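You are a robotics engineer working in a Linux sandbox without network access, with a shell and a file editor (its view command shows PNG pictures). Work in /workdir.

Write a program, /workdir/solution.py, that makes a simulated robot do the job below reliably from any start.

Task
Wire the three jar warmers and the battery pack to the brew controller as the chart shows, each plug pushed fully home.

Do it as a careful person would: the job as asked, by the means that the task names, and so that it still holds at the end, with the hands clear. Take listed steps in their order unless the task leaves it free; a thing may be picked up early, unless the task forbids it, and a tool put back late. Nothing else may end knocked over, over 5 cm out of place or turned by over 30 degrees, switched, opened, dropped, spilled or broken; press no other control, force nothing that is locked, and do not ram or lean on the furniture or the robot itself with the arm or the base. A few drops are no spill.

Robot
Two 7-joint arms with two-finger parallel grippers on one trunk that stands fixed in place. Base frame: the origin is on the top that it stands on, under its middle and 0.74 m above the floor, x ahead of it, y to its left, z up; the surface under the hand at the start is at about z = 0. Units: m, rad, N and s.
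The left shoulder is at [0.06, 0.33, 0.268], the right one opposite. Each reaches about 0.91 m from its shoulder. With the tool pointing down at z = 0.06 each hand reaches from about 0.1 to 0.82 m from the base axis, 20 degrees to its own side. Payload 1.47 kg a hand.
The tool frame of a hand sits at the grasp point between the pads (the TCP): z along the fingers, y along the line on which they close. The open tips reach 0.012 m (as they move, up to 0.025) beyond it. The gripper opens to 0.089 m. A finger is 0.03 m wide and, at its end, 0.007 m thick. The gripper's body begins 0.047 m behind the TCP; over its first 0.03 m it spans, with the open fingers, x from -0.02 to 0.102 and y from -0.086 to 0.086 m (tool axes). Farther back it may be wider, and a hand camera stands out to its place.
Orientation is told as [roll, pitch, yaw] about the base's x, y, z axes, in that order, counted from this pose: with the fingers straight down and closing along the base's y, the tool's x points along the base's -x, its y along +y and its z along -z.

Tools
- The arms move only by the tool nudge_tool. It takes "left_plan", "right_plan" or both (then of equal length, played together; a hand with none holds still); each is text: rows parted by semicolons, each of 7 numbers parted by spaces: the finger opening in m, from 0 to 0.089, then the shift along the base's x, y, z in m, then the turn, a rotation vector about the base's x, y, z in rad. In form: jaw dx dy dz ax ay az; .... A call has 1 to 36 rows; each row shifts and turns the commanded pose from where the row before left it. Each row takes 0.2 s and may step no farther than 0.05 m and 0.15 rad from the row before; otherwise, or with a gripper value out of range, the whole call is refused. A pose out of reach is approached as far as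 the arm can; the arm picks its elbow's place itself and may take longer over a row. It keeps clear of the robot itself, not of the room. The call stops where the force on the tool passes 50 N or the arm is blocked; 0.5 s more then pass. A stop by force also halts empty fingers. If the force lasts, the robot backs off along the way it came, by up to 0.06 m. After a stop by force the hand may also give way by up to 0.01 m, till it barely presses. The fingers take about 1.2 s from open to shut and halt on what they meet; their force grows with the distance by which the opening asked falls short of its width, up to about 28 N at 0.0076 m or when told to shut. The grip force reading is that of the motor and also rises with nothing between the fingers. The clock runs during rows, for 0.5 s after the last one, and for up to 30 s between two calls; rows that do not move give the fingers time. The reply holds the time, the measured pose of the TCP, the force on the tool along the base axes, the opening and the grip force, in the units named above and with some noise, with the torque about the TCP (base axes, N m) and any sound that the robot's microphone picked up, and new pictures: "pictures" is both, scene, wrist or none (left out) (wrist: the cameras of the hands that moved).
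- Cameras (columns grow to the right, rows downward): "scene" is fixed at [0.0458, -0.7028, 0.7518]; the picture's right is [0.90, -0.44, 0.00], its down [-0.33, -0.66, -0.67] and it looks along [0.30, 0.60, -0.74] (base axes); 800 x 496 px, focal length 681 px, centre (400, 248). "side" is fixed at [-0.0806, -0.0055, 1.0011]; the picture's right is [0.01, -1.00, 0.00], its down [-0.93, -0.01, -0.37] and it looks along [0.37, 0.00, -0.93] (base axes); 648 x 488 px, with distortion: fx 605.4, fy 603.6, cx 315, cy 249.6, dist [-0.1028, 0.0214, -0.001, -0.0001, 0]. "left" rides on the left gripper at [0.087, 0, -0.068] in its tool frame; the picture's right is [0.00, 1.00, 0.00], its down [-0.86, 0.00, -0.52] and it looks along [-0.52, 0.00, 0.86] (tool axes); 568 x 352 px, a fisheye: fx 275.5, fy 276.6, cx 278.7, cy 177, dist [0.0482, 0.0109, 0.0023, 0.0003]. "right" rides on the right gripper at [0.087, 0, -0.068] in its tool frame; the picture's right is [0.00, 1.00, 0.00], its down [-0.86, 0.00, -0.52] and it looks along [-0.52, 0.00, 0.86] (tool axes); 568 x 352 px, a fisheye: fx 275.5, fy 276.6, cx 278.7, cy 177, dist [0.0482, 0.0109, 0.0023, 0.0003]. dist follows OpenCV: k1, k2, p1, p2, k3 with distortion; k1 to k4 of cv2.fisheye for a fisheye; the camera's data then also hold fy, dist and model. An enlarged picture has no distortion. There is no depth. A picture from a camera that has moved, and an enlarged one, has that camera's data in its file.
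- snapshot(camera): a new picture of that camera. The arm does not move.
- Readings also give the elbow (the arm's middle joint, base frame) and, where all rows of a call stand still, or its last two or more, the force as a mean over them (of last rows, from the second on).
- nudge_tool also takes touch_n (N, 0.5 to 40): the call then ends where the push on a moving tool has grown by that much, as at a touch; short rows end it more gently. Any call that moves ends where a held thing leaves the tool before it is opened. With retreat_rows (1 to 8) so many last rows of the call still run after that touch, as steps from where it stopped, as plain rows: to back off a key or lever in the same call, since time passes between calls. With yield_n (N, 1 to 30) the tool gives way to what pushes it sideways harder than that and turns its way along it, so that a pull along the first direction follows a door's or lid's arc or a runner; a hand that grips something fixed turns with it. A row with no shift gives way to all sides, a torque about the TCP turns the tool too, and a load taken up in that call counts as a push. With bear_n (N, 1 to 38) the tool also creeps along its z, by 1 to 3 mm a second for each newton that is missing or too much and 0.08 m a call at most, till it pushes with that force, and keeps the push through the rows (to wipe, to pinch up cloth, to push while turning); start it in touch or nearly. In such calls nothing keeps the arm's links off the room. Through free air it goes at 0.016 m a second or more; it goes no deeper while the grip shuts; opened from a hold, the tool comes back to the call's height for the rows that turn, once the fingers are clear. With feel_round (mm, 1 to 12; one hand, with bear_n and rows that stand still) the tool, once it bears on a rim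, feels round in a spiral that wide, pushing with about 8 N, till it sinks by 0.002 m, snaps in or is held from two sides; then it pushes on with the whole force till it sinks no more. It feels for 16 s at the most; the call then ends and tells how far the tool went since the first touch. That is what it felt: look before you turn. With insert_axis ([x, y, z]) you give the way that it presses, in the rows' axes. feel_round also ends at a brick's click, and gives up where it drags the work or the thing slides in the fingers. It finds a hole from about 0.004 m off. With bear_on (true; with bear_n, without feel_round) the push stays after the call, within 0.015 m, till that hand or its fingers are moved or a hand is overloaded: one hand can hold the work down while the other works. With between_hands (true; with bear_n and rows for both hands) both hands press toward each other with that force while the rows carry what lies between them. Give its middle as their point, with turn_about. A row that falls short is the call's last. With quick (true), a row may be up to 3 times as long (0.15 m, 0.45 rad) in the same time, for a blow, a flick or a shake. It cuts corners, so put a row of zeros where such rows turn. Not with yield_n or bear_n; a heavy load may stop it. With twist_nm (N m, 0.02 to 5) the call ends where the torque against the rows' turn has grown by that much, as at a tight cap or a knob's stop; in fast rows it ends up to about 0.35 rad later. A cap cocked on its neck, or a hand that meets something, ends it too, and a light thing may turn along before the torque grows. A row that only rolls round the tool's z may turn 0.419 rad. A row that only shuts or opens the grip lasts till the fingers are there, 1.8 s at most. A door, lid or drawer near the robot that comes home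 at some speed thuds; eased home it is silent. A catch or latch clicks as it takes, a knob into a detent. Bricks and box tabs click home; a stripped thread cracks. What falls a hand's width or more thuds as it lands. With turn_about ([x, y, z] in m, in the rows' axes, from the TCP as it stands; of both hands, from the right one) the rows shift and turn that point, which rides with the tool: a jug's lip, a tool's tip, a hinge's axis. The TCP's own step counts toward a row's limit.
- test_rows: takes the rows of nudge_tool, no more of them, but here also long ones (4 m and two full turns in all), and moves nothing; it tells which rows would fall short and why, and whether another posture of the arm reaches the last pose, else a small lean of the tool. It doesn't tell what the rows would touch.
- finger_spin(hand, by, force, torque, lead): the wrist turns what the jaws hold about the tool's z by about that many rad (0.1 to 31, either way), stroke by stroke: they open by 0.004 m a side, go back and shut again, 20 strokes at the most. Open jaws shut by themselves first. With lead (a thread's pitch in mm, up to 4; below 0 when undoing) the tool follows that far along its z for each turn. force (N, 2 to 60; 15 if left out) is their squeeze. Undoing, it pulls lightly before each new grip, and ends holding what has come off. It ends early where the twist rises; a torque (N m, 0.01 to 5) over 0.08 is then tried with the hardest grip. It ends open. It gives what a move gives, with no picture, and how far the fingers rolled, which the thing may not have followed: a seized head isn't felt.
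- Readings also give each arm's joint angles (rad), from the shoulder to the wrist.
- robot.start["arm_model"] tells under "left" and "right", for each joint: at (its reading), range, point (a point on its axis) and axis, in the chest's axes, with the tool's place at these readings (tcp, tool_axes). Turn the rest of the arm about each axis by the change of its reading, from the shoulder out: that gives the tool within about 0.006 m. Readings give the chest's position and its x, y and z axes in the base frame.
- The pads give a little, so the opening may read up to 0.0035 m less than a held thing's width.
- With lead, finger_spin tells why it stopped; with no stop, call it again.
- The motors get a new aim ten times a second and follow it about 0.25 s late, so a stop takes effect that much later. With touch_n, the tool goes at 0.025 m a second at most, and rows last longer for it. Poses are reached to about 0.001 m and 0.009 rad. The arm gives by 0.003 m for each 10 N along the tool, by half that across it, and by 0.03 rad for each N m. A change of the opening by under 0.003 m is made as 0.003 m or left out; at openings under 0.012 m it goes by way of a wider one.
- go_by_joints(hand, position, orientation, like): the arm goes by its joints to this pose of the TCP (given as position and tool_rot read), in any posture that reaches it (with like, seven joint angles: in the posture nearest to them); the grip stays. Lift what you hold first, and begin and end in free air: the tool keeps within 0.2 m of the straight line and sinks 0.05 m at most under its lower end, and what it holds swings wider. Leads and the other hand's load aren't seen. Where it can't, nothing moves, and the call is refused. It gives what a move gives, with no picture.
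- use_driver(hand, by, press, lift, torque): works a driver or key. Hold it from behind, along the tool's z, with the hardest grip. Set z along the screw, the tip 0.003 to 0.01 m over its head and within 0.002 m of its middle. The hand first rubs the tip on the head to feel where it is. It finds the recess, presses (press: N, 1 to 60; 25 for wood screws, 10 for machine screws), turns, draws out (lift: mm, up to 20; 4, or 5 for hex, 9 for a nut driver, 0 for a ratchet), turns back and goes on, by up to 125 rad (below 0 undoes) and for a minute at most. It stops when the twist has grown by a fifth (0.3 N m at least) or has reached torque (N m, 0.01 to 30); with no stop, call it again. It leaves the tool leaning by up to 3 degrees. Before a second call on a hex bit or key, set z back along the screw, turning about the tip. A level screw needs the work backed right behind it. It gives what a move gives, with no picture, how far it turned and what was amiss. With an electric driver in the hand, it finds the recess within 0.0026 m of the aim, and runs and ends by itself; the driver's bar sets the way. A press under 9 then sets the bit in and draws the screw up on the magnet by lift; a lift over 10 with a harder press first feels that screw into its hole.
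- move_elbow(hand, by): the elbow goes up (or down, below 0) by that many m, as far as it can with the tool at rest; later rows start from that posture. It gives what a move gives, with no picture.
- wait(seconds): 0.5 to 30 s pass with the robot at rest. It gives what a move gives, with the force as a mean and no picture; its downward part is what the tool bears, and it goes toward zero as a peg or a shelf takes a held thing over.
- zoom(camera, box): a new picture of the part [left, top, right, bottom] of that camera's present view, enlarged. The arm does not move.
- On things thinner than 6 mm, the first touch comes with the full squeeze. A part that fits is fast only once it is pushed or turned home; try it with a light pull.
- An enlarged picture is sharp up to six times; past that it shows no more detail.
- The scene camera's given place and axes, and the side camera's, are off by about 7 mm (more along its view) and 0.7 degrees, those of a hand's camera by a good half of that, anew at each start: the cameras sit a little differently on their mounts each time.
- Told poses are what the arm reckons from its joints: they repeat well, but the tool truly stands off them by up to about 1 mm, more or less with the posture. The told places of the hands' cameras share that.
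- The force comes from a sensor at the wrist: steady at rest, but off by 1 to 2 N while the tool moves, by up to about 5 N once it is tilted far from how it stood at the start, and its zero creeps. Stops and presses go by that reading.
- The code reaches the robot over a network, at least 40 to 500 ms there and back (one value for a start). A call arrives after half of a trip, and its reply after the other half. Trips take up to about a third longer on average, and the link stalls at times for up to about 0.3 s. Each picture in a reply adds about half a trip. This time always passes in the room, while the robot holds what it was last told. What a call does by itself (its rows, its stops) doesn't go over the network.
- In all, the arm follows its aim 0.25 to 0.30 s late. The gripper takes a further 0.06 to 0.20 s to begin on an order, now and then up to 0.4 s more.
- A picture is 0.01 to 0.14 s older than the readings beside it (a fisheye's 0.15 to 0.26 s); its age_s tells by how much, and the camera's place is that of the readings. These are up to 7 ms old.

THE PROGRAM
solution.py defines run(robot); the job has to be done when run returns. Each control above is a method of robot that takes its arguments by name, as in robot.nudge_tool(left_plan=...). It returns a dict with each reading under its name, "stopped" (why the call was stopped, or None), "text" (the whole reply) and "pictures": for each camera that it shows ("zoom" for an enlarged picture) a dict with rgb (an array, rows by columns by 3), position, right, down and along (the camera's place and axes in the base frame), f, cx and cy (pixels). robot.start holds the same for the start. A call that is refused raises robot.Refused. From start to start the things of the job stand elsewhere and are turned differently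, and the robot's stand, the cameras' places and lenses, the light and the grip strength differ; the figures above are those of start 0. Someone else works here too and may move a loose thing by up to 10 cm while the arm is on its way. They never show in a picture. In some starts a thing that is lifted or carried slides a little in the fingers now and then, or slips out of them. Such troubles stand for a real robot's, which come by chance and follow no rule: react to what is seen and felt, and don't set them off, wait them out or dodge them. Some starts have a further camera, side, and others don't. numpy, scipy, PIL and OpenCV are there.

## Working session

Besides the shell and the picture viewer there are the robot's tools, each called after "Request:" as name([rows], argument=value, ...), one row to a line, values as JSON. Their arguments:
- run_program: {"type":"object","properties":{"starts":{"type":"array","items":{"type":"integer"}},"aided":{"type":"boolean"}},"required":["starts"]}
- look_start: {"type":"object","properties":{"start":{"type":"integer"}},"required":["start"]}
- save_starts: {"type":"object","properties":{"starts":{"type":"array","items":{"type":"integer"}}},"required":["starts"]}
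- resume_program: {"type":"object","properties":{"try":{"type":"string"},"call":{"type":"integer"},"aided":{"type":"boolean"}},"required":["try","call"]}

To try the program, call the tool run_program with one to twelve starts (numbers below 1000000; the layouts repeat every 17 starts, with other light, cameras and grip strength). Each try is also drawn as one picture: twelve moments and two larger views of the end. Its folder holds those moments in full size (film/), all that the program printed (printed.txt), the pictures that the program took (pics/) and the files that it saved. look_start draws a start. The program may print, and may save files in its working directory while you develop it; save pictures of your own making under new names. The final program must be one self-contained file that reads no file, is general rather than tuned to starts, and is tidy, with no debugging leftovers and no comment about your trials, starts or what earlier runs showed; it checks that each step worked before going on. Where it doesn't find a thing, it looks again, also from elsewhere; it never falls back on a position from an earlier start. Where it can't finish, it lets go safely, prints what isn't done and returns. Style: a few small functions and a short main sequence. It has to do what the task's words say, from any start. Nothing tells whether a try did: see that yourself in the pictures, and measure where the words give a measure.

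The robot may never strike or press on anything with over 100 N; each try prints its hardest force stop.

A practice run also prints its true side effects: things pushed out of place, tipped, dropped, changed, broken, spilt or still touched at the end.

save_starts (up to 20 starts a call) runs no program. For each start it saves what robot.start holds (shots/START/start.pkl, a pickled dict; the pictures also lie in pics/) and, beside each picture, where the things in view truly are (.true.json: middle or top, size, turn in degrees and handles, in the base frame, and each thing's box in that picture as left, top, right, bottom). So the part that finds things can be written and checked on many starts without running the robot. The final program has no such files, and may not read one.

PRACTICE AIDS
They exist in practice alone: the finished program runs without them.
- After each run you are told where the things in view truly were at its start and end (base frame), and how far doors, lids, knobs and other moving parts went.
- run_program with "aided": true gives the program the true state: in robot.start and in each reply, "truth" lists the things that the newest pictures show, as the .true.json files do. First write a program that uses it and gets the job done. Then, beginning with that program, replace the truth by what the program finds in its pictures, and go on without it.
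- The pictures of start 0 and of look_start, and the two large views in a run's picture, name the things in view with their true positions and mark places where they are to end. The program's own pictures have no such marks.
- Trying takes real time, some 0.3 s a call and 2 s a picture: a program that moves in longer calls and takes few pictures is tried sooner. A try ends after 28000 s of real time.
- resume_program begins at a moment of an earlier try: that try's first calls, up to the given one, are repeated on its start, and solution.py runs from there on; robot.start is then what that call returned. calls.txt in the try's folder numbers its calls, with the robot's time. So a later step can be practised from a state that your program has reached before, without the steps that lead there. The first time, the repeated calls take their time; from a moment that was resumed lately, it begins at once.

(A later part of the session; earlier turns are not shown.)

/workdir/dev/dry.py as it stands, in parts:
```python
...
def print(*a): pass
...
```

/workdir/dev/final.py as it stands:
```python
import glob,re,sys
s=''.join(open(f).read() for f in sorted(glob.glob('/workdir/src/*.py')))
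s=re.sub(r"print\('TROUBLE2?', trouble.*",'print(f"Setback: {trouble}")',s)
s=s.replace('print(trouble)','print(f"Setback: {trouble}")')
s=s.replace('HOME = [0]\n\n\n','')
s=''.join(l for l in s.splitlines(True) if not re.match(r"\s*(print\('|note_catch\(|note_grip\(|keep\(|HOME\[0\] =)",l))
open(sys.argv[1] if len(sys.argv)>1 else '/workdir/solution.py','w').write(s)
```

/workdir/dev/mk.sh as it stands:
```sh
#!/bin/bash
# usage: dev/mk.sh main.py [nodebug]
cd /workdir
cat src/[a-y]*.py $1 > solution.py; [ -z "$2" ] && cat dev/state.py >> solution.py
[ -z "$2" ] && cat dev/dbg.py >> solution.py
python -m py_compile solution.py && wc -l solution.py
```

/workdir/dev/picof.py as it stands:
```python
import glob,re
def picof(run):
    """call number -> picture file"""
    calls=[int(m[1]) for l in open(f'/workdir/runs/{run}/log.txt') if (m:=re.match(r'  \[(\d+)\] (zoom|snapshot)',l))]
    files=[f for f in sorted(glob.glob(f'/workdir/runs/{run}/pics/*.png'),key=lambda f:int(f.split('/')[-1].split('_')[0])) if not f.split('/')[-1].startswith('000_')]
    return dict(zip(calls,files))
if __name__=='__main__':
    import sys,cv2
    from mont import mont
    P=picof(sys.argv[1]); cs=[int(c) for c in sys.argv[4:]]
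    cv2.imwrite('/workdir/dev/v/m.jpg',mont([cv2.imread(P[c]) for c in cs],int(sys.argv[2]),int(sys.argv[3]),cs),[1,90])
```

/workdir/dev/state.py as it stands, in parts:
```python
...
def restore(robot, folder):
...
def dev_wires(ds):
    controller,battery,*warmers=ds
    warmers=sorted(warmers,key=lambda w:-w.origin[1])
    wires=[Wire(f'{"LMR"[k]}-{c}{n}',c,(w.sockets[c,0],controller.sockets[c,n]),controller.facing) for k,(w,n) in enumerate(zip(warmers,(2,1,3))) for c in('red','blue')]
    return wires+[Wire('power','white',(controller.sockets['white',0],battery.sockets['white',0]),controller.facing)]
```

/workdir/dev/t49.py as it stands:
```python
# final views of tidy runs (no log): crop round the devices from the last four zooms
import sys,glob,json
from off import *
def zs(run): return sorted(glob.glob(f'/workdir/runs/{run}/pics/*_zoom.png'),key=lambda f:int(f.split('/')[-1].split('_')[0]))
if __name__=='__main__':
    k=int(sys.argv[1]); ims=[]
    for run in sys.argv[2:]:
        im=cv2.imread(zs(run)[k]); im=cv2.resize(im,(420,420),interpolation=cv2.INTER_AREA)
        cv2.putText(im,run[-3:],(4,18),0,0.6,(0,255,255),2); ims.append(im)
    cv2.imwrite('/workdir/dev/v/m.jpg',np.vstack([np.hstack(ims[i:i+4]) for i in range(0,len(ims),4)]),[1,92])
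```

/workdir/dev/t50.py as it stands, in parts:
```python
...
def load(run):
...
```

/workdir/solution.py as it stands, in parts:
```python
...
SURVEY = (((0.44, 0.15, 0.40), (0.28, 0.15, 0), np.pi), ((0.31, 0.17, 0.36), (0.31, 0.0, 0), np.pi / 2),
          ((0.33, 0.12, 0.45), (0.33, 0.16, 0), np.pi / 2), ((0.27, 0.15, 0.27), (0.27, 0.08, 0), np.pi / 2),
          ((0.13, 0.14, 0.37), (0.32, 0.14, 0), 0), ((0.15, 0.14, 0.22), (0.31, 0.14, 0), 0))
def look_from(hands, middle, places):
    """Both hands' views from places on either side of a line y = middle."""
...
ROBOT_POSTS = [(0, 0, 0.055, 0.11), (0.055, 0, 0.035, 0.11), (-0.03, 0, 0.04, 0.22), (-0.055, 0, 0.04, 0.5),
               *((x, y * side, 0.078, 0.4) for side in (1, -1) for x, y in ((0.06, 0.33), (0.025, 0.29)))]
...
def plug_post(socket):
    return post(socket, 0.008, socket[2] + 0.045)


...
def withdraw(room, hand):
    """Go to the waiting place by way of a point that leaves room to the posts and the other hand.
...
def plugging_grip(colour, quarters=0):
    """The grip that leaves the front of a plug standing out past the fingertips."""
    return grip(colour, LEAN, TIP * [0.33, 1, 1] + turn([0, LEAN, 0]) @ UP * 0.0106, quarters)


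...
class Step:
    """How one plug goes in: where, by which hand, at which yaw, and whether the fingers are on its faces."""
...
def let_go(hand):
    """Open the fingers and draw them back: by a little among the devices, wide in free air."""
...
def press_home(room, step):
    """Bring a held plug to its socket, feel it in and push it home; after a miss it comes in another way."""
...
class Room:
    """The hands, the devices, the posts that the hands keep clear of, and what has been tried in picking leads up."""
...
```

```bash
cd /workdir/dev; grep -a -A900 'GRIP pressed left white' ../runs/037_start144/log.txt | grep -av '^  \[' | cut -c1-150 | sed -E 's/(\.[0-9]{3})[0-9]{6,}/\1/g' | head -100;  grep -a -A200 'GRIP pressed left white' ../runs/036_start145/log.txt | grep -av '^  \[' | cut -c1-150 | sed -E 's/(\.[0-9]{3})[0-9]{6,}/\1/g' | head -42
```

```text
GRIP pressed left white call 885 width 0.0172 truth None ('front-socket', [1.0, 0.9, 0.0])
GRIP hover right white call 897 width 0.0172 truth None ('front-socket', [-0.5, -0.6, 21.5])
  level [-0.027   0.0003 -0.001 ]
  touched [ 0.0001 -0.0003 -0.0009]
  felt [ 0.0003  0.0024 -0.0046] [ 0.026  -0.723  -3.1832] True
  pushed [ 0.0003  0.0024 -0.0046] [ 0.1 -0.3  0. ] -0.004 -0.732 False
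  pushed [ 0.0002  0.0024 -0.0046] [-1.   0.   6.6] -0.030 -0.736 False
  pushed [ 0.0003  0.0024 -0.0053] [-3.2 -0.3 14.6] 0.037 -0.738 False
  pushed [ 0.0003  0.0023 -0.0054] [-2.   0.2 19.2] 0.007 -0.736 False
  pushed [ 0.0004  0.0024 -0.0083] [-2.9  0.1 18.5] 0.134 -0.735 False
  pushed [ 0.0004  0.0026 -0.0092] [-2.5 -0.5 23.8] 0.128 -0.723 True
  pushed [ 0.0004  0.0025 -0.0092] [-2.4  1.1 28.5] 0.113 -0.723 True
  ran on 0.942
  eased [ 0.0005  0.0026 -0.0092] [2.2 0.8 2.3] 0.049
GRIP jammed right white call 915 width 0.0168 truth None ('front-socket', [0.3, 2.6, -0.2])
GRIP hover right white call 918 width 0.0168 truth None ('front-socket', [-0.0, -0.5, 22.3])
  level [-0.0257  0.0005 -0.0008]
  touched [-0.0002  0.0027  0.001 ]
  felt [ 0.0004  0.0021 -0.005 ] [ 0.037  -0.66   -3.1662] False
  pushed [ 0.0002  0.0022 -0.005 ] [12.1  2.5  6.1] -0.092 -0.708 False
  pushed [ 0.0001  0.0021 -0.0054] [ 6.8  0.3 17.4] -0.047 -0.729 False
  pushed [ 0.      0.002  -0.0073] [ 4.5  1.3 20.4] -0.068 -0.734 False
  pushed [-0.      0.002  -0.0073] [ 2.9 -0.2 25.8] -0.065 -0.739 False
  pushed [ 0.0003  0.0022 -0.008 ] [ 1.   0.8 29.4] -0.032 -0.745 False
  pushed [ 0.0003  0.0023 -0.008 ] [ 1.5 -0.2 32.6] -0.059 -0.745 False
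  ran on 0.000
  eased [ 0.0003  0.0023 -0.0078] [ 2.8 -0.2  2. ] 0.179
GRIP jammed right white call 940 width 0.0168 truth None ('front-socket', [0.3, 2.3, 1.2])
GRIP hover right white call 943 width 0.0168 truth None ('front-socket', [0.7, 0.1, 24.3])
  level [-0.0261  0.002   0.0024]
  touched [ 0.0001  0.0023 -0.0033]
  pushed [ 0.0001  0.0023 -0.0033] [-0.3  0.2 -0.7] 0.032 -0.740 False
  pushed [ 0.0002  0.0023 -0.0033] [-1.6  0.1  6.8] 0.048 -0.743 False
  pushed [ 0.0001  0.0022 -0.0044] [-3.1 -0.4 11.1] 0.107 -0.741 False
  pushed [ 0.0002  0.0025 -0.0059] [-3.  -1.1 15.5] 0.099 -0.736 False
  pushed [ 0.0002  0.0024 -0.0074] [-2.8  0.4 18. ] 0.091 -0.732 False
  pushed [ 0.0002  0.0024 -0.0076] [-2.9 -0.6 25.2] 0.085 -0.728 False
  pushed [ 0.0004  0.0024 -0.0086] [-3.   1.  29.1] 0.147 -0.726 True
  ran on 1.025
  eased [ 0.0005  0.0027 -0.0085] [2.4 0.  1.4] 0.076
GRIP jammed right white call 963 width 0.0168 truth None ('front-socket', [0.3, 2.8, 0.5])
GRIP hover right white call 966 width 0.0168 truth None ('front-socket', [0.4, -0.0, 23.5])
  level [-0.0263  0.0008 -0.0011]
  touched [ 0.0002  0.0023 -0.0036]
  pushed [ 0.0002  0.0023 -0.0036] [-0.4  0.  -0.4] 0.021 -0.708 False
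  pushed [ 0.0002  0.0024 -0.0036] [-2.  -0.1  6.9] 0.128 -0.712 False
  pushed [ 0.      0.0026 -0.0046] [-3.3 -0.5 12.9] 0.073 -0.708 False
  pushed [ 0.0004  0.0025 -0.0055] [-1.8  0.2 15.4] 0.050 -0.706 False
  pushed [ 0.0002  0.0024 -0.0069] [-2.3  0.4 16.5] 0.046 -0.709 False
  pushed [ 0.0004  0.0026 -0.0079] [-3.6  0.6 22.6] 0.063 -0.706 False
  pushed [ 0.0003  0.0024 -0.0086] [-4.1 -0.7 29.3] 0.144 -0.706 True
  ran on 0.698
  eased [ 0.0004  0.0024 -0.0086] [ 2.6 -0.6  2. ] 0.012
GRIP jammed right white call 985 width 0.0168 truth None ('front-socket', [0.1, 2.5, 0.4])
GRIP hover right white call 988 width 0.0168 truth None ('front-socket', [-0.9, 0.3, 23.1])
  level [-0.0275  0.0012 -0.001 ]
  touched [ 0.0005  0.0029 -0.0031]
  felt [ 0.0002  0.0029 -0.0051] [-0.03  -0.711 -3.134] True
  pushed [ 0.0005  0.0027 -0.0052] [ 1.2 -1.4 -0.1] 0.027 -0.688 False
  pushed [ 0.0005  0.0027 -0.0052] [-1.  -0.8  6.8] 0.019 -0.692 False
  pushed [ 0.0004  0.0028 -0.0052] [-2.6 -1.  13.6] 0.076 -0.697 False
  pushed [ 0.0004  0.0026 -0.0063] [-2.3 -0.3 19.7] 0.065 -0.697 False
  pushed [ 0.0004  0.0027 -0.0077] [-2.6  0.  20.1] 0.053 -0.697 False
  pushed [ 0.0006  0.0025 -0.0093] [-1.6  0.3 23.5] 0.029 -0.696 True
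  pushed [ 0.0006  0.0025 -0.0094] [-1.4  0.2 24.8] 0.025 -0.696 True
  pushed [ 0.0006  0.0025 -0.0096] [-2.2  0.1 27.7] 0.044 -0.697 True
  ran on 1.900
  eased [ 0.0007  0.0026 -0.0096] [ 2.4 -0.1  2.4] -0.003
GRIP pressed right white call 1009 width 0.0168 truth None ('front-socket', [0.4, 2.6, -0.6])
SHOT 1017
TROUBLE2 no blue lead was found within reach 1026
TROUBLE2 no blue lead was found within reach 1048
TROUBLE2 no blue lead was found within reach 1070
TROUBLE2 no blue lead was found within reach 1092
TROUBLE2 no blue lead was found within reach 1114
TROUBLE2 no blue lead was found within reach 1136
TROUBLE2 no blue lead was found within reach 1158
TROUBLE2 no blue lead was found within reach 1180
TROUBLE2 no blue lead was found within reach 1202
TROUBLE2 no blue lead was found within reach 1224
one setback followed another
SEEN red [ 0.416  -0.0294  0.0272] [np.float64(1.0), np.float64(0.9), np.float64(1.0), np.float64(1.0)]
SEEN red [0.3201 0.0537 0.0311] [np.float64(1.0), np.float64(1.0), np.float64(1.0), np.float64(1.0)]
SEEN white [ 0.3188 -0.1531  0.0313] [np.float64(0.3), np.float64(1.0), np.float64(1.0), np.float64(1.0)]
SEEN white [ 0.3068 -0.2902  0.0332] [np.float64(1.0), np.float64(0.8), np.float64(0.0), np.float64(1.0)]
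SEEN red [ 0.4151 -0.1478  0.0279] [np.float64(1.0), np.float64(1.0), np.float64(1.0), np.float64(1.0)]
SEEN red [ 0.3197 -0.0106  0.0312] [np.float64(1.0), np.float64(1.0), np.float64(1.0), np.float64(1.0)]
SEEN red [0.4168 0.0892 0.0269] [np.float64(1.0), np.float64(1.0), np.float64(1.0), np.float64(1.0)]
SEEN red [0.3199 0.0216 0.0311] [np.float64(1.0), np.float64(1.0), np.float64(1.0), np.float64(1.0)]
SEEN blue [ 0.4149 -0.192   0.0279] [np.float64(1.0), np.float64(1.0), np.float64(1.0), np.float64(1.0)]
SEEN blue [ 0.3191 -0.1129  0.0314] [np.float64(1.0), np.float64(1.0), np.float64(1.0), np.float64(1.0)]
SEEN blue [ 0.4156 -0.0736  0.0275] [np.float64(1.0), np.float64(1.0), np.float64(0.8), np.float64(1.0)]
SEEN blue [ 0.3194 -0.0487  0.0313] [np.float64(1.0), np.float64(1.0), np.float64(1.0), np.float64(1.0)]
Not done: blue lead 2
GRIP pressed left white call 925 width 0.0173 truth None ('front-socket', [-0.8, 0.5, 0.8])
GRIP hover right white call 937 width 0.0173 truth None ('front-socket', [-0.4, -0.4, 20.4])
  level [-0.027  -0.0003 -0.0005]
  touched [-0.0009  0.0004 -0.0026]
  felt [-0.001   0.0005 -0.0049] [-0.035 -0.766 -3.124] True
  pushed [-0.0007  0.0004 -0.0049] [-0.7  1.   0.3] -0.017 -0.731 False
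  pushed [-0.0008  0.0003 -0.0048] [-1.8  0.5  7.6] 0.004 -0.735 False
  pushed [-0.0008  0.0004 -0.0049] [-1.7 -0.4 18.3] 0.063 -0.736 False
  pushed [-0.0006  0.0007 -0.0071] [-1.4 -0.8 17.6] 0.033 -0.739 False
  pushed [-0.0006  0.0006 -0.0073] [-1.5  0.8 23.8] 0.011 -0.74 False
  pushed [-0.0006  0.0004 -0.0079] [-3.1  0.6 31.7] 0.068 -0.744 False
  ran on 0.632
  eased [-0.0003  0.0004 -0.0081] [ 1.3 -0.9  2.7] -0.186
GRIP jammed right white call 955 width 0.0173 truth None ('front-socket', [-0.3, 0.4, 0.9])
GRIP hover right white call 958 width 0.0167 truth None ('front-socket', [-0.5, 0.6, 24.0])
  level [-0.0268  0.0011 -0.0003]
  touched [-0.0005  0.0004 -0.0031]
  pushed [-0.0005  0.0004 -0.0031] [-0.1  1.  -1.2] -0.001 -0.73 False
  pushed [-0.0004  0.0004 -0.0036] [-1.1  0.4  6.2] 0.017 -0.733 False
  pushed [-0.0004  0.0005 -0.0045] [-2.   0.4 10. ] 0.045 -0.736 False
  pushed [-0.0003  0.0008 -0.0065] [-0.9 -2.2 10.7] 0.009 -0.737 False
  pushed [-0.0002  0.0007 -0.0074] [-2.   1.7 16.6] 0.055 -0.740 False
  pushed [-0.0002  0.001  -0.009 ] [-1.1 -0.5 20.5] -0.047 -0.742 True
  pushed [-0.0001  0.001  -0.0091] [-0.9  0.2 24.6] -0.018 -0.743 True
  pushed [-0.0002  0.001  -0.0092] [-1.4  0.3 28.3] -0.024 -0.746 True
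  ran on 1.805
  eased [-0.0001  0.001  -0.0091] [ 2.2 -0.9  2.8] 0.112
GRIP pressed right white call 977 width 0.0167 truth None ('front-socket', [-0.1, 0.9, -0.1])
SEEN white [ 0.2183 -0.1522  0.0311] [np.float64(1.0), np.float64(1.0), np.float64(1.0), np.float64(1.0)]
SEEN white [ 0.2066 -0.2885  0.0327] [np.float64(1.0), np.float64(1.0), np.float64(0.0), np.float64(1.0)]
SEEN blue [ 0.3146 -0.191   0.0272] [np.float64(1.0), np.float64(1.0), np.float64(1.0), np.float64(1.0)]
SEEN blue [ 0.2186 -0.1121  0.0311] [np.float64(1.0), np.float64(1.0), np.float64(1.0), np.float64(1.0)]
SEEN red [ 0.3155 -0.0285  0.027 ] [np.float64(1.0), np.float64(1.0), np.float64(1.0), np.float64(1.0)]
SEEN red [0.2196 0.0546 0.0309] [np.float64(1.0), np.float64(1.0), np.float64(1.0), np.float64(1.0)]
SEEN red [ 0.3148 -0.1469  0.0272] [np.float64(1.0), np.float64(1.0), np.float64(1.0), np.float64(1.0)]
SEEN red [ 0.2192 -0.0098  0.0311] [np.float64(1.0), np.float64(1.0), np.float64(1.0), np.float64(1.0)]
SEEN red [0.3165 0.0902 0.0269] [np.float64(1.0), np.float64(1.0), np.float64(1.0), np.float64(1.0)]
SEEN red [0.2194 0.0224 0.0311] [np.float64(1.0), np.float64(1.0), np.float64(1.0), np.float64(1.0)]
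SEEN blue [ 0.3152 -0.0727  0.027 ] [np.float64(1.0), np.float64(1.0), np.float64(1.0), np.float64(1.0)]
SEEN blue [ 0.219  -0.0479  0.0311] [np.float64(1.0), np.float64(1.0), np.float64(1.0), np.float64(1.0)]
SEEN blue [0.3161 0.0459 0.0269] [np.float64(1.0), np.float64(0.5), np.float64(0.4), np.float64(0.9)]
SEEN blue [ 0.2188 -0.08    0.0311] [np.float64(1.0), np.float64(0.5), np.float64(1.0), np.float64(1.0)]
```

```bash
cd /workdir/dev; cat e18.py; python - <<'E'
from t50 import *
F,S=load('038_start167'); print(S['devices'][0]); F,S=load('038_start165'); print(S['devices'][1])
E
```

```text
#
CASES=[ # left position, folder, done, wire, steps (hand, yaw), seated
 ((.3756,.0903),'032_start120',['M-red1','M-blue1','R-red3','R-blue3','L-blue2'],'L-red2',[(0,5),(1,0)],0),
 ((.3243,.0912),'032_start124',['M-red1','M-blue1','R-red3','R-blue3','L-blue2'],'L-red2',[(0,0),(1,0)],0),
 ((.3019,-.0283),'032_start122',['M-blue1','R-red3','R-blue3','L-blue2','L-red2'],'M-red1',[(0,0),(1,-5)],1)]
SHORT=1
def shot(room):
    r=room.hands[0].robot; c=View(r.snapshot(camera='scene')['pictures']['scene']); x,y=c.pixels(room.devices[0].spot(0,70)+UP*0.06)
    x,y=np.clip(x,130,670),np.clip(y,130,366); r.zoom(camera='scene',box=[int(x-130),int(y-130),int(x+130),int(y+130)])
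def run(robot):
    p=np.array(robot.wait(seconds=0.5)['left_position'][:2])
    _,folder,names,name,how,seated=min(CASES,key=lambda c:np.linalg.norm(p-c[0]))
    hands,ds,S=restore(robot,folder); wires=dev_wires(ds); room=Room(hands,ds)
    ranking=planner(hands,wires,room.posts+[BOOM_MARGIN])
    done=frozenset(w for w in wires if w.name in names); wire=[w for w in wires if w.name==name][0]
    room.posts+=[plug_post(s) for w in done for s in w.sockets]
    steps=[Step(wire.sockets[k],hands[h],np.radians(y),0) for k,(h,y) in enumerate(how)]
    for h in hands: h.held=plugging_grip(wire.colour); h.jaw=0
    if seated:
        global press_home
        real=press_home
        def press_home(room,step):
            return (step.hand.held,step.hand.position,step.hand.angles) if step is steps[0] and not seen and not seen.append(1) else real(room,step)
        seen=[]
    see_through(room,steps); done|={wire}; shot(room)
    if SHORT: return
    while len(done)<7: done|={persist(10,lay_wire,room,ranking(done))}
    print('STANDING',[w.name for w in persist(3,standing,room,done)]); shot(room)
(array([ 0.183 , -0.1283,  0.0325]), np.float64(0.0), {('red', 1): array([ 0.2185, -0.0457,  0.0325]), ('red', 2): array([ 0.2184, -0.0775,  0.0324]), ('red', 3): array([ 0.2183, -0.1094,  0.0325]), ('blue', 1): array([ 0.2182, -0.1473,  0.0325]), ('blue', 2): array([ 0.2181, -0.1791,  0.0326]), ('blue', 3): array([ 0.2181, -0.211 ,  0.0326]), ('white', 0): array([ 0.218 , -0.2508,  0.0325])})
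(array([ 0.2838, -0.289 ,  0.0335]), np.float64(0.0), {('white', 0): array([ 0.3076, -0.289 ,  0.0335])})
```

```bash
cd /workdir/dev; for r in 036_start150 037_start150; do grep -a -n 'WIRE\|GRIP hover' ../runs/$r/log.txt | cut -c1-110 | tr '\n' ';' | cut -c1-10 ; n=$(grep -a -n 'GRIP hover left blue' ../runs/$r/log.txt | cut -d: -f1 | tr '\n' ' '); echo $n; done; n=$(grep -a -n 'WIRE blue lead 2' ../runs/036_start150/log.txt | cut -d: -f1); tail -n +$n ../runs/036_start150/log.txt | grep -a -B8 -A12 -m1 'GRIP hover left' | cut -c1-260
```

```text
40:WIRE po
412 750 957
69:WIRE re
473 879 1161
  [730] t=1667.7 nudge_tool R p[0.3306, -0.4003, 0.3596] r[-0.002, 0.001, -1.572] f[-0.4, -0.3, 0.1] m[0.07, -0.06, 0.0] w0.0187/0.1 q[0.23, -0.71, -0.3, 2.24, -0.2, 1.59, -1.58]  
  [731] t=1668.8 go_by_joints R p[0.3304, -0.4003, 0.3598] r[-0.002, 0.0, -1.572] f[-0.4, 0.2, 0.2] m[-0.01, -0.07, 0.0] w0.0187/0.0 q[0.06, -0.68, -0.2, 2.24, -0.13, 1.58, -1.67] {'hand': 'right', 'position': [0.33, -0.4, 0.36], 'orientation': [-0.0, -0.0, -1
  [732] t=1676.8 nudge_tool L p[0.2062, -0.1334, 0.1952] r[0.0, -0.48, 0.074] f[-1.4, -0.4, 0.3] m[0.06, -0.14, 0.04] w0.0133/28.1 q[0.84, 0.1, 0.63, 2.1, -0.63, 1.05, -1.25]  
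  [733] t=1680.6 nudge_tool L p[0.1804, -0.1472, 0.1758] r[0.002, -0.728, -0.172] f[-1.3, -0.4, 0.3] m[0.06, -0.1, 0.08] w0.0133/28.0 q[0.94, 0.12, 0.67, 2.2, -1.0, 1.01, -1.08]  
  [734] t=1682.3 nudge_tool L p[0.1803, -0.1723, 0.1409] r[-0.003, -0.731, -0.174] f[-1.3, -0.3, 0.5] m[0.05, -0.09, 0.09] w0.0133/28.2 q[0.98, 0.29, 0.64, 2.12, -1.13, 1.04, -0.98]  ['left hand out of reach, approached as far as the arm can: row 5 (row 5: the
  [735] t=1684.3 nudge_tool L p[0.1796, -0.1769, 0.0904] r[0.0, -0.729, -0.173] f[-1.3, -0.3, 0.5] m[0.03, -0.09, 0.07] w0.0133/28.2 q[1.02, 0.42, 0.6, 2.1, -1.24, 1.03, -0.86]  
  [736] t=1686.1 nudge_tool L p[0.1796, -0.1768, 0.0905] r[-0.001, -0.729, -0.173] f[-1.3, -0.3, 0.5] m[0.04, -0.1, 0.07] w0.0133/27.5 q[1.02, 0.42, 0.6, 2.1, -1.24, 1.03, -0.86]  
  [737] zoom left
GRIP hover left blue call 737 width 0.0133 truth None ('front-socket', [-0.3, 0.0, 26.0])
  [738] t=1689.9 nudge_tool L p[0.1795, -0.1765, 0.0785] r[0.0, -0.729, -0.175] f[-1.3, -0.1, 1.1] m[0.05, -0.08, 0.08] w0.0133/27.7 q[1.03, 0.45, 0.59, 2.1, -1.27, 1.03, -0.84] {'touch_n': 7} ["stopped in row 14 (left hand): the force on the tool changed by a
  level [-0.0274  0.0003  0.    ]
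  [739] t=1691.5 nudge_tool L p[0.1801, -0.1766, 0.0816] r[-0.001, -0.729, -0.173] f[-1.4, -0.3, 0.4] m[0.05, -0.11, 0.08] w0.0133/27.4 q[1.03, 0.44, 0.59, 2.1, -1.26, 1.03, -0.84] {'touch_n': 15} 
  [740] t=1693.6 nudge_tool L p[0.2126, -0.1776, 0.081] r[0.0, -0.729, -0.175] f[-1.5, -0.4, 0.5] m[0.06, -0.1, 0.08] w0.0133/27.8 q[0.98, 0.44, 0.56, 2.1, -1.29, 0.98, -0.88] {'touch_n': 15} 
  [741] t=1695.2 nudge_tool L p[0.2066, -0.1767, 0.0818] r[0.004, -0.738, -0.167] f[-1.5, -0.1, 0.5] m[0.02, -0.1, 0.05] w0.0133/28.0 q[1.0, 0.44, 0.57, 2.1, -1.28, 1.01, -0.86] {'touch_n': 15} 
  [742] t=1698.4 nudge_tool L p[0.2073, -0.1774, 0.0717] r[-0.007, -0.736, -0.169] f[-0.8, -2.8, -3.2] m[-0.04, -0.07, 0.06] w0.0129/27.7 q[1.0, 0.46, 0.56, 2.1, -1.32, 0.99, -0.84] {'touch_n': 7} ["stopped in row 12 (left hand): the force on the tool changed 
  touched [ 0.0006 -0.0009 -0.0067]
  pushed [ 0.0006 -0.0009 -0.0067] [ 0.5 -2.5 -3.7] 0.009485892430467305 -0.7359999999999998 False
  [743] t=1699.5 nudge_tool L p[0.2077, -0.1774, 0.0726] r[-0.003, -0.728, -0.169] f[0.4, -2.0, 1.5] m[-0.03, -0.22, 0.07] w0.0129/28.0 q[0.99, 0.46, 0.56, 2.1, -1.31, 0.99, -0.85]  
  pushed [ 0.0007 -0.0006 -0.0059] [ 1.7 -1.7  1. ] -0.025851937783268348 -0.7279999999999998 False
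  [744] t=1700.7 nudge_tool L p[0.2077, -0.1776, 0.0717] r[-0.002, -0.735, -0.169] f[-0.2, 1.6, 5.6] m[0.11, -0.22, 0.08] w0.0129/28.6 q[1.0, 0.47, 0.56, 2.09, -1.31, 0.99, -0.84]  
  pushed [ 0.001  -0.0008 -0.0067] [1.1 1.9 5.1] -0.0035655241579650747 -0.7349999999999999 False
```

```bash
cd /workdir; cat > dev/e20.py <<'E'
#
def run(robot):
    hands,ds,S=restore(robot,'038_start165'); wires=dev_wires(ds); room=Room(hands,ds,list(ROBOT_POSTS))
    wire=wires[-1]; room.posts+=[plug_post(s) for w in wires[:-1] for s in w.sockets]+[plug_post(wire.sockets[0])]
    hands[1].held=plugging_grip('white',QQ); hands[1].jaw=0
    if hands[1].angles[2]>1: hands[1].angles[2]-=2*np.pi
    step=Step(wire.sockets[1],hands[1],-np.pi,0)
    try:
        press_home(room,step); let_go(hands[1]); print('POP' if 'pop' in withdraw(room,hands[1]) else 'no pop')
    except Trouble as t: print('TROUBLE',t)
    standing=look_from(hands,room.middle,SURVEY[4:5])
QQ=0
E
dev/mk.sh dev/e20.py
```

```text
1427 solution.py
```

Request:
resume_program(try="038_start165", call=878, aided=true)

```text
start 165: the program ran to its end; ended at 2253 s after 159 calls; force stops 0; side effects: none; picture: runs/039_start165/film.png
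truly, at the start (base frame, m): red lead middle [0.214, 0.222, 0.003]; red plug middle [0.243, 0.127, 0.007], turned -151.0 degrees; red plug middle [0.278, 0.146, 0.007], turned -152.0 degrees; red lead middle [0.448, -0.378, 0.003]; red plug middle [0.43, -0.28, 0.007], turned 179.0 degrees; red plug middle [0.47, -0.281, 0.007], turned 179.0 degrees; red lead middle [0.444, 0.266, 0.003]; red plug middle [0.417, 0.17, 0.007], turned 176.0 degrees; red plug middle [0.457, 0.167, 0.007], turned 176.0 degrees; blue lead middle [0.546, -0.394, 0.003]; blue plug middle [0.519, -0.296, 0.007], turned -175.0 degrees; blue plug middle [0.558, -0.293, 0.007], turned -175.0 degrees; blue lead middle [0.334, 0.256, 0.003]; blue plug middle [0.318, 0.156, 0.007], turned -178.0 degrees; blue plug middle [0.358, 0.158, 0.007], turned -178.0 degrees; blue lead middle [0.509, 0.266, 0.003]
truly, at the end (base frame, m): red lead middle [0.405, 0.022, 0.087]; red plug middle [0.319, 0.054, 0.046], turned 0.0 degrees; red plug middle [0.415, -0.028, 0.042], turned 91.0 degrees; red lead middle [0.391, 0.018, 0.108]; red plug middle [0.415, 0.09, 0.042], turned -91.0 degrees; red plug middle [0.32, 0.022, 0.046], turned 0.0 degrees; red lead middle [0.395, -0.047, 0.099]; red plug middle [0.415, -0.145, 0.042], turned 90.0 degrees; red plug middle [0.319, -0.01, 0.046], turned -1.0 degrees; blue lead middle [0.398, -0.032, 0.107]; blue plug middle [0.415, 0.046, 0.04], turned -91.0 degrees; blue plug middle [0.319, -0.08, 0.044], turned 0.0 degrees; blue lead middle [0.397, -0.019, 0.1]; blue plug middle [0.319, -0.048, 0.044], turned -1.0 degrees; blue plug middle [0.415, -0.072, 0.04], turned 93.0 degrees; blue lead middle [0.393, -0.112, 0.101]
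```

```bash
cd /workdir; cp old/final_14a.py solution.py; wc -l solution.py; ls runs | tail -3; grep -av '^  \[' runs/039_start165/log.txt | cut -c1-170 | sed -E 's/(\.[0-9]{3})[0-9]{6,}/\1/g' | head -130
```

```text
1409 solution.py
038_start171
038_start172
039_start165
GRIP hover right white call 9 width 0.0172 truth None ('front-socket', [0.6, -0.4, 21.4])
  level [-0.0263 -0.0006  0.0025]
  touched [ 0.0004 -0.0002 -0.0009]
  pushed [ 0.0004 -0.0002 -0.0009] [-0.3 -0.2  0.4] -0.012 -0.733 False
  pushed [ 0.0004 -0.0002 -0.0009] [-1.4 -0.2  7. ] 0.020 -0.736 False
  pushed [ 0.0003 -0.0002 -0.0009] [-3.3 -0.4 16.7] 0.001 -0.742 False
  pushed [ 0.0003 -0.0001 -0.0009] [-3.  -2.2 23. ] 0.064 -0.742 False
  pushed [ 0.0003 -0.0001 -0.001 ] [-3.  -1.5 28.5] 0.108 -0.742 False
  pushed [ 0.0003 -0.0002 -0.0013] [-3.  -0.5 30.4] 0.071 -0.731 False
  ran on 0.332
  eased [-0.0007 -0.0002 -0.0019] [0.7 1.1 2.6] -0.541
GRIP jammed right white call 24 width 0.0169 truth None ('front-socket', [-0.8, -0.2, 7.1])
GRIP hover right white call 27 width 0.0169 truth None ('front-socket', [-0.7, 0.1, 30.3])
  level [-0.0265 -0.0001  0.0017]
  touched [-0.0006  0.0001 -0.0019]
  pushed [-0.0006  0.0001 -0.0019] [-0.3  0.1  0.3] 0.046 -0.723 False
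  pushed [-0.0006  0.     -0.0019] [-1.8  0.2  6.7] 0.060 -0.726 False
  pushed [-0.0006  0.0001 -0.0018] [-2.8  0.5 16.5] 0.120 -0.729 False
  pushed [-0.0006  0.0001 -0.002 ] [-4.  -1.4 22.3] 0.087 -0.721 False
  pushed [-0.0006  0.0002 -0.0021] [-3.6 -0.6 28.2] 0.135 -0.720 False
  pushed [-0.0004  0.0001 -0.0024] [-3.5  0.  31.3] 0.153 -0.707 False
  pushed [-0.0005  0.0002 -0.0029] [-2.5  1.2 30.4] 0.128 -0.682 False
  pushed [-0.0005  0.0002 -0.0031] [-1.7  1.2 26.8] 0.138 -0.667 False
  pushed [-0.0006  0.0002 -0.0033] [-1.8 -1.4 29.6] 0.133 -0.660 False
  pushed [-0.0006  0.0002 -0.004 ] [-1.7 -1.2 31.2] 0.150 -0.641 False
  pushed [-0.0025  0.0009 -0.0079] [-2.4  1.8 21.8] 0.091 -0.627 False
  pushed [-0.0024  0.0009 -0.0079] [-1.5  0.1 27.1] 0.036 -0.625 False
  pushed [-0.0025  0.0009 -0.0079] [-2.3  0.2 30.4] 0.091 -0.626 False
  ran on -0.017
  eased [-0.0024  0.0009 -0.0079] [ 2.4 -1.   2. ] -0.076
GRIP jammed right white call 54 width 0.0169 truth None ('front-socket', [-3.4, 0.8, 1.0])
GRIP hover right white call 57 width 0.0169 truth None ('front-socket', [-0.9, 0.8, 23.7])
  level [-0.0269 -0.0002 -0.0023]
  touched [-0.0029  0.0013 -0.0073]
  pushed [-0.0029  0.0013 -0.0073] [-0.1  0.1  1.3] -0.054 -0.617 False
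  pushed [-0.0028  0.0015 -0.0076] [-1.4 -0.1  7.1] -0.041 -0.619 False
  pushed [-0.0028  0.0015 -0.0077] [-2.9  0.4 16.4] 0.012 -0.622 False
  pushed [-0.0027  0.0014 -0.0078] [-4.4  0.3 22.7] 0.052 -0.625 False
  pushed [-0.0026  0.0013 -0.0079] [-4.1 -1.3 28.6] 0.029 -0.625 False
  pushed [-0.0024  0.0013 -0.0084] [-3.8  0.  34.3] 0.012 -0.623 False
  pushed [-0.0025  0.0014 -0.0086] [-4.7  0.  37.5] 0.031 -0.625 False
  ran on 0.182
  eased [-0.0025  0.0015 -0.0088] [ 2.9 -0.2  1.7] -0.191
GRIP jammed right white call 78 width 0.0169 truth None ('front-socket', [-3.5, 1.6, 0.2])
GRIP hover right white call 81 width 0.0169 truth None ('front-socket', [-0.9, 0.3, 23.1])
  level [-0.0263 -0.0001 -0.0028]
  touched [-0.0015  0.0012 -0.0027]
  felt [-0.0032  0.0016 -0.0083] [-0.003 -0.634 -3.138] True
  pushed [-0.003   0.0017 -0.0077] [-0.8 -0.6  0.8] 0.020 -0.615 False
  pushed [-0.0029  0.0017 -0.0081] [-1.6  0.3  8.2] 0.065 -0.615 False
  pushed [-0.003   0.0017 -0.0082] [-3.1  0.2 15.4] 0.031 -0.619 False
  pushed [-0.003   0.0015 -0.0085] [-3.7  1.1 21.3] 0.066 -0.619 False
  pushed [-0.0029  0.0015 -0.0085] [-4.9 -1.4 27.8] 0.102 -0.621 False
  pushed [-0.0029  0.0014 -0.0092] [-5.8 -0.8 34.9] 0.153 -0.616 False
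  pushed [-0.0025  0.0015 -0.0097] [-2.9 -1.3 34.7] 0.029 -0.589 False
  pushed [-0.0025  0.0015 -0.0099] [-4.1  0.9 38.3] 0.106 -0.589 False
  ran on 0.199
  eased [-0.0034  0.0014 -0.009 ] [2.5 0.  2.6] 0.951
GRIP jammed right white call 106 width 0.0169 truth None ('front-socket', [-4.7, 1.4, -0.1])
GRIP hover right white call 109 width 0.0169 truth None ('front-socket', [-1.5, -0.1, 22.7])
  level [-0.0267 -0.0002 -0.0039]
  touched [-0.0031  0.0012 -0.0088]
  pushed [-0.0031  0.0012 -0.0088] [-0.4 -0.5  2.3] 0.062 -0.581 False
  pushed [-0.003   0.0013 -0.0091] [-1.9 -0.5  6.7] 0.086 -0.582 False
  pushed [-0.0029  0.0013 -0.0092] [-3.4  0.4 16.6] 0.139 -0.585 False
  pushed [-0.0025  0.0012 -0.0094] [-3.9  1.5 22.3] 0.103 -0.566 False
  pushed [-0.0026  0.0012 -0.0099] [-4.9 -1.1 28.6] 0.116 -0.56 False
  pushed [-0.0026  0.0012 -0.01  ] [-5.3 -0.6 34.2] 0.153 -0.558 False
  pushed [-0.0027  0.0012 -0.0102] [-5.9  0.4 39.7] 0.182 -0.559 False
  ran on 0.194
  eased [-0.0031  0.001  -0.0094] [ 2.6 -0.2  2.2] 0.839
GRIP jammed right white call 127 width 0.0169 truth None ('front-socket', [-4.7, 1.0, -0.6])
GRIP hover right white call 130 width 0.0169 truth None ('front-socket', [-1.4, -0.0, 22.7])
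  level [-0.0261 -0.0004 -0.0044]
  touched [-0.0024  0.001  -0.0045]
  felt [-0.0031  0.0011 -0.0092] [-0.03  -0.548 -3.122] True
  pushed [-0.0032  0.0006 -0.009 ] [0.  0.4 0.9] -0.015 -0.547 False
  pushed [-0.0029  0.0008 -0.0096] [-2.4  0.9  8.3] 0.017 -0.550 False
  pushed [-0.0028  0.0008 -0.0097] [-4.5 -0.1 16.9] 0.066 -0.553 False
  pushed [-0.0027  0.0008 -0.0098] [-4.8 -2.  22. ] 0.135 -0.551 False
  pushed [-0.0027  0.0009 -0.0098] [-5.  -1.1 27.9] 0.076 -0.551 False
  pushed [-0.0027  0.0009 -0.0099] [-4.9  0.7 36.2] 0.094 -0.550 False
  pushed [-0.0027  0.001  -0.0104] [-4.7 -2.9 37.7] 0.150 -0.547 False
  ran on 0.510
  eased [-0.0034  0.0011 -0.0095] [2.5 0.2 2. ] 0.864
GRIP jammed right white call 153 width 0.0169 truth None ('front-socket', [-5.1, 1.1, -0.7])
TROUBLE a plug would not go home
```

```bash
cd /workdir/dev; python - <<'E'
import glob,cv2,numpy as np,re
from t49 import zs
from picof import picof
ims=[]
fs=zs('039_start165'); print([f.split('/')[-1] for f in fs][:8])
for f in fs[:6]:
    im=cv2.resize(cv2.imread(f),(400,400)); cv2.putText(im,f.split('/')[-1][:5],(4,18),0,0.6,(0,255,255),2); ims.append(im)
for r,c in (('036_start144',874),('036_start144',893)):
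    im=cv2.resize(cv2.imread(picof(r)[c]),(400,400)); cv2.putText(im,f'{r[-3:]}:{c}',(4,18),0,0.6,(0,255,255),2); ims.append(im)
cv2.imwrite('v/m.jpg',np.vstack([np.hstack(ims[:4]),np.hstack(ims[4:])]),[1,92])
E
grep -a '^  \[' ../runs/039_start165/log.txt | sed -n '4,26p' | cut -c1-215
```

```text
['953_zoom.png', '968_zoom.png', '971_zoom.png', '999_zoom.png', '1002_zoom.png', '1023_zoom.png', '1026_zoom.png', '1052_zoom.png']
  [4] t=2000.2 nudge_tool R p[0.3016, -0.2745, 0.188] r[0.002, -0.543, -2.977] f[0.3, -0.3, 0.4] m[0.04, 0.02, -0.04] w0.0172/27.8 q[-0.1, -0.25, 0.29, 2.4, 0.07, 1.52, -0.03]  
  [5] t=2003.5 nudge_tool R p[0.2931, -0.2886, 0.1719] r[-0.002, -0.731, -3.14] f[-0.1, 0.0, 0.6] m[-0.01, -0.06, -0.02] w0.0172/28.1 q[-0.15, -0.08, 0.26, 2.34, 0.08, 1.61, 0.06]  
  [6] t=2005.4 nudge_tool R p[0.2936, -0.2886, 0.1322] r[-0.002, -0.731, -3.14] f[0.1, -0.1, 0.6] m[-0.01, -0.03, -0.02] w0.0172/28.0 q[-0.15, -0.0, 0.26, 2.38, 0.07, 1.49, 0.07]  
  [7] t=2007.3 nudge_tool R p[0.2938, -0.2875, 0.0869] r[-0.002, -0.731, -3.14] f[-0.2, -0.2, 0.4] m[-0.01, -0.03, -0.03] w0.0172/27.9 q[-0.14, 0.1, 0.26, 2.42, 0.05, 1.35, 0.08]  
  [8] t=2009.0 nudge_tool R p[0.2942, -0.2887, 0.0874] r[-0.002, -0.731, -3.14] f[0.2, 0.0, 0.7] m[-0.02, -0.02, -0.01] w0.0172/28.0 q[-0.15, 0.1, 0.25, 2.42, 0.05, 1.35, 0.08]  
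  [9] zoom right
  [10] t=2012.2 nudge_tool R p[0.2944, -0.2896, 0.0775] r[0.0, -0.733, -3.14] f[-0.1, -1.0, 3.2] m[0.0, 0.01, -0.02] w0.0172/27.8 q[-0.14, 0.13, 0.25, 2.42, 0.04, 1.32, 0.09] {'touch_n': 7} ["stopped in row 12 (righ
  [11] t=2013.7 nudge_tool R p[0.293, -0.2871, 0.0799] r[0.007, -0.721, 3.138] f[0.6, -0.5, 0.4] m[0.04, 0.05, -0.07] w0.0172/28.2 q[-0.14, 0.11, 0.26, 2.43, 0.05, 1.32, 0.09] {'touch_n': 15} 
  [12] t=2015.8 nudge_tool R p[0.3282, -0.2893, 0.0798] r[0.0, -0.733, -3.142] f[0.4, -0.2, 0.7] m[-0.01, 0.01, -0.03] w0.0172/27.9 q[-0.14, 0.22, 0.24, 2.29, 0.03, 1.36, 0.1] {'touch_n': 15} 
  [13] t=2017.3 nudge_tool R p[0.3206, -0.2888, 0.0805] r[-0.002, -0.733, -3.14] f[0.3, -0.2, 0.4] m[0.0, 0.02, -0.04] w0.0169/28.1 q[-0.14, 0.2, 0.24, 2.32, 0.03, 1.36, 0.1] {'touch_n': 15} 
  [14] t=2019.6 nudge_tool R p[0.3211, -0.2892, 0.0741] r[0.0, -0.733, -3.142] f[-0.1, -0.2, 1.1] m[-0.01, 0.01, -0.02] w0.0169/27.6 q[-0.14, 0.21, 0.24, 2.33, 0.03, 1.34, 0.1] {'touch_n': 7} ["stopped in row 8 (rig
  [15] t=2020.7 nudge_tool R p[0.3212, -0.2892, 0.0741] r[0.0, -0.736, 3.142] f[-1.2, -0.2, 7.7] m[-0.04, 0.11, -0.03] w0.0169/28.1 q[-0.14, 0.22, 0.24, 2.32, 0.03, 1.34, 0.1]  
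  [16] t=2021.8 nudge_tool R p[0.3214, -0.2891, 0.074] r[0.002, -0.742, 3.14] f[-3.1, -0.4, 17.4] m[-0.1, 0.34, -0.04] w0.0169/27.8 q[-0.14, 0.22, 0.24, 2.31, 0.02, 1.35, 0.1]  
  [17] t=2022.9 nudge_tool R p[0.3214, -0.2891, 0.074] r[0.0, -0.742, -3.14] f[-2.8, -2.2, 23.7] m[0.04, 0.35, 0.01] w0.0169/28.2 q[-0.14, 0.22, 0.24, 2.32, 0.03, 1.35, 0.1]  
  [18] t=2023.9 nudge_tool R p[0.3214, -0.2891, 0.0739] r[0.0, -0.742, -3.142] f[-2.8, -1.5, 29.2] m[0.03, 0.38, 0.02] w0.0169/28.3 q[-0.14, 0.22, 0.24, 2.31, 0.03, 1.35, 0.1]  
  [19] t=2025.0 nudge_tool R p[0.321, -0.2891, 0.0737] r[0.002, -0.732, -3.142] f[-2.8, -0.5, 31.1] m[0.06, 0.43, 0.02] w0.0169/27.7 q[-0.14, 0.21, 0.24, 2.33, 0.03, 1.34, 0.1]  
  [20] t=2025.9 nudge_tool R p[0.3206, -0.2891, 0.0736] r[0.002, -0.723, 3.142] f[0.2, -0.3, 17.9] m[0.06, 0.15, -0.05] w0.0169/27.4 q[-0.14, 0.2, 0.24, 2.33, 0.03, 1.33, 0.1] {'touch_n': 40} 
  [21] t=2026.8 nudge_tool R p[0.3204, -0.2893, 0.0736] r[0.0, -0.718, -3.14] f[2.2, 2.4, 8.7] m[0.04, -0.01, -0.02] w0.0169/28.2 q[-0.14, 0.2, 0.24, 2.34, 0.03, 1.32, 0.1] {'touch_n': 40} 
  [22] t=2027.7 nudge_tool R p[0.3197, -0.2892, 0.0734] r[0.002, -0.719, 3.14] f[1.4, -0.1, 5.4] m[0.02, -0.02, -0.04] w0.0169/28.0 q[-0.14, 0.2, 0.24, 2.34, 0.03, 1.32, 0.1] {'touch_n': 40} 
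  [23] t=2028.6 nudge_tool R p[0.3195, -0.2892, 0.0733] r[0.0, -0.721, -3.142] f[0.9, 1.1, 3.3] m[0.02, -0.04, -0.02] w0.0169/28.0 q[-0.14, 0.2, 0.24, 2.34, 0.03, 1.32, 0.1] {'touch_n': 40} 
  [24] zoom right
  [25] t=2031.5 nudge_tool R p[0.3188, -0.2894, 0.0961] r[0.002, -0.723, 3.14] f[0.4, -0.3, 0.6] m[0.01, 0.0, -0.04] w0.0169/27.8 q[-0.14, 0.14, 0.24, 2.33, 0.04, 1.39, 0.09] {'touch_n': 40} 
  [26] t=2033.1 nudge_tool R p[0.2927, -0.2881, 0.0964] r[0.002, -0.723, 3.141] f[0.3, -0.5, 0.5] m[0.03, 0.0, -0.06] w0.0169/27.8 q[-0.14, 0.07, 0.25, 2.42, 0.06, 1.37, 0.08]  
```

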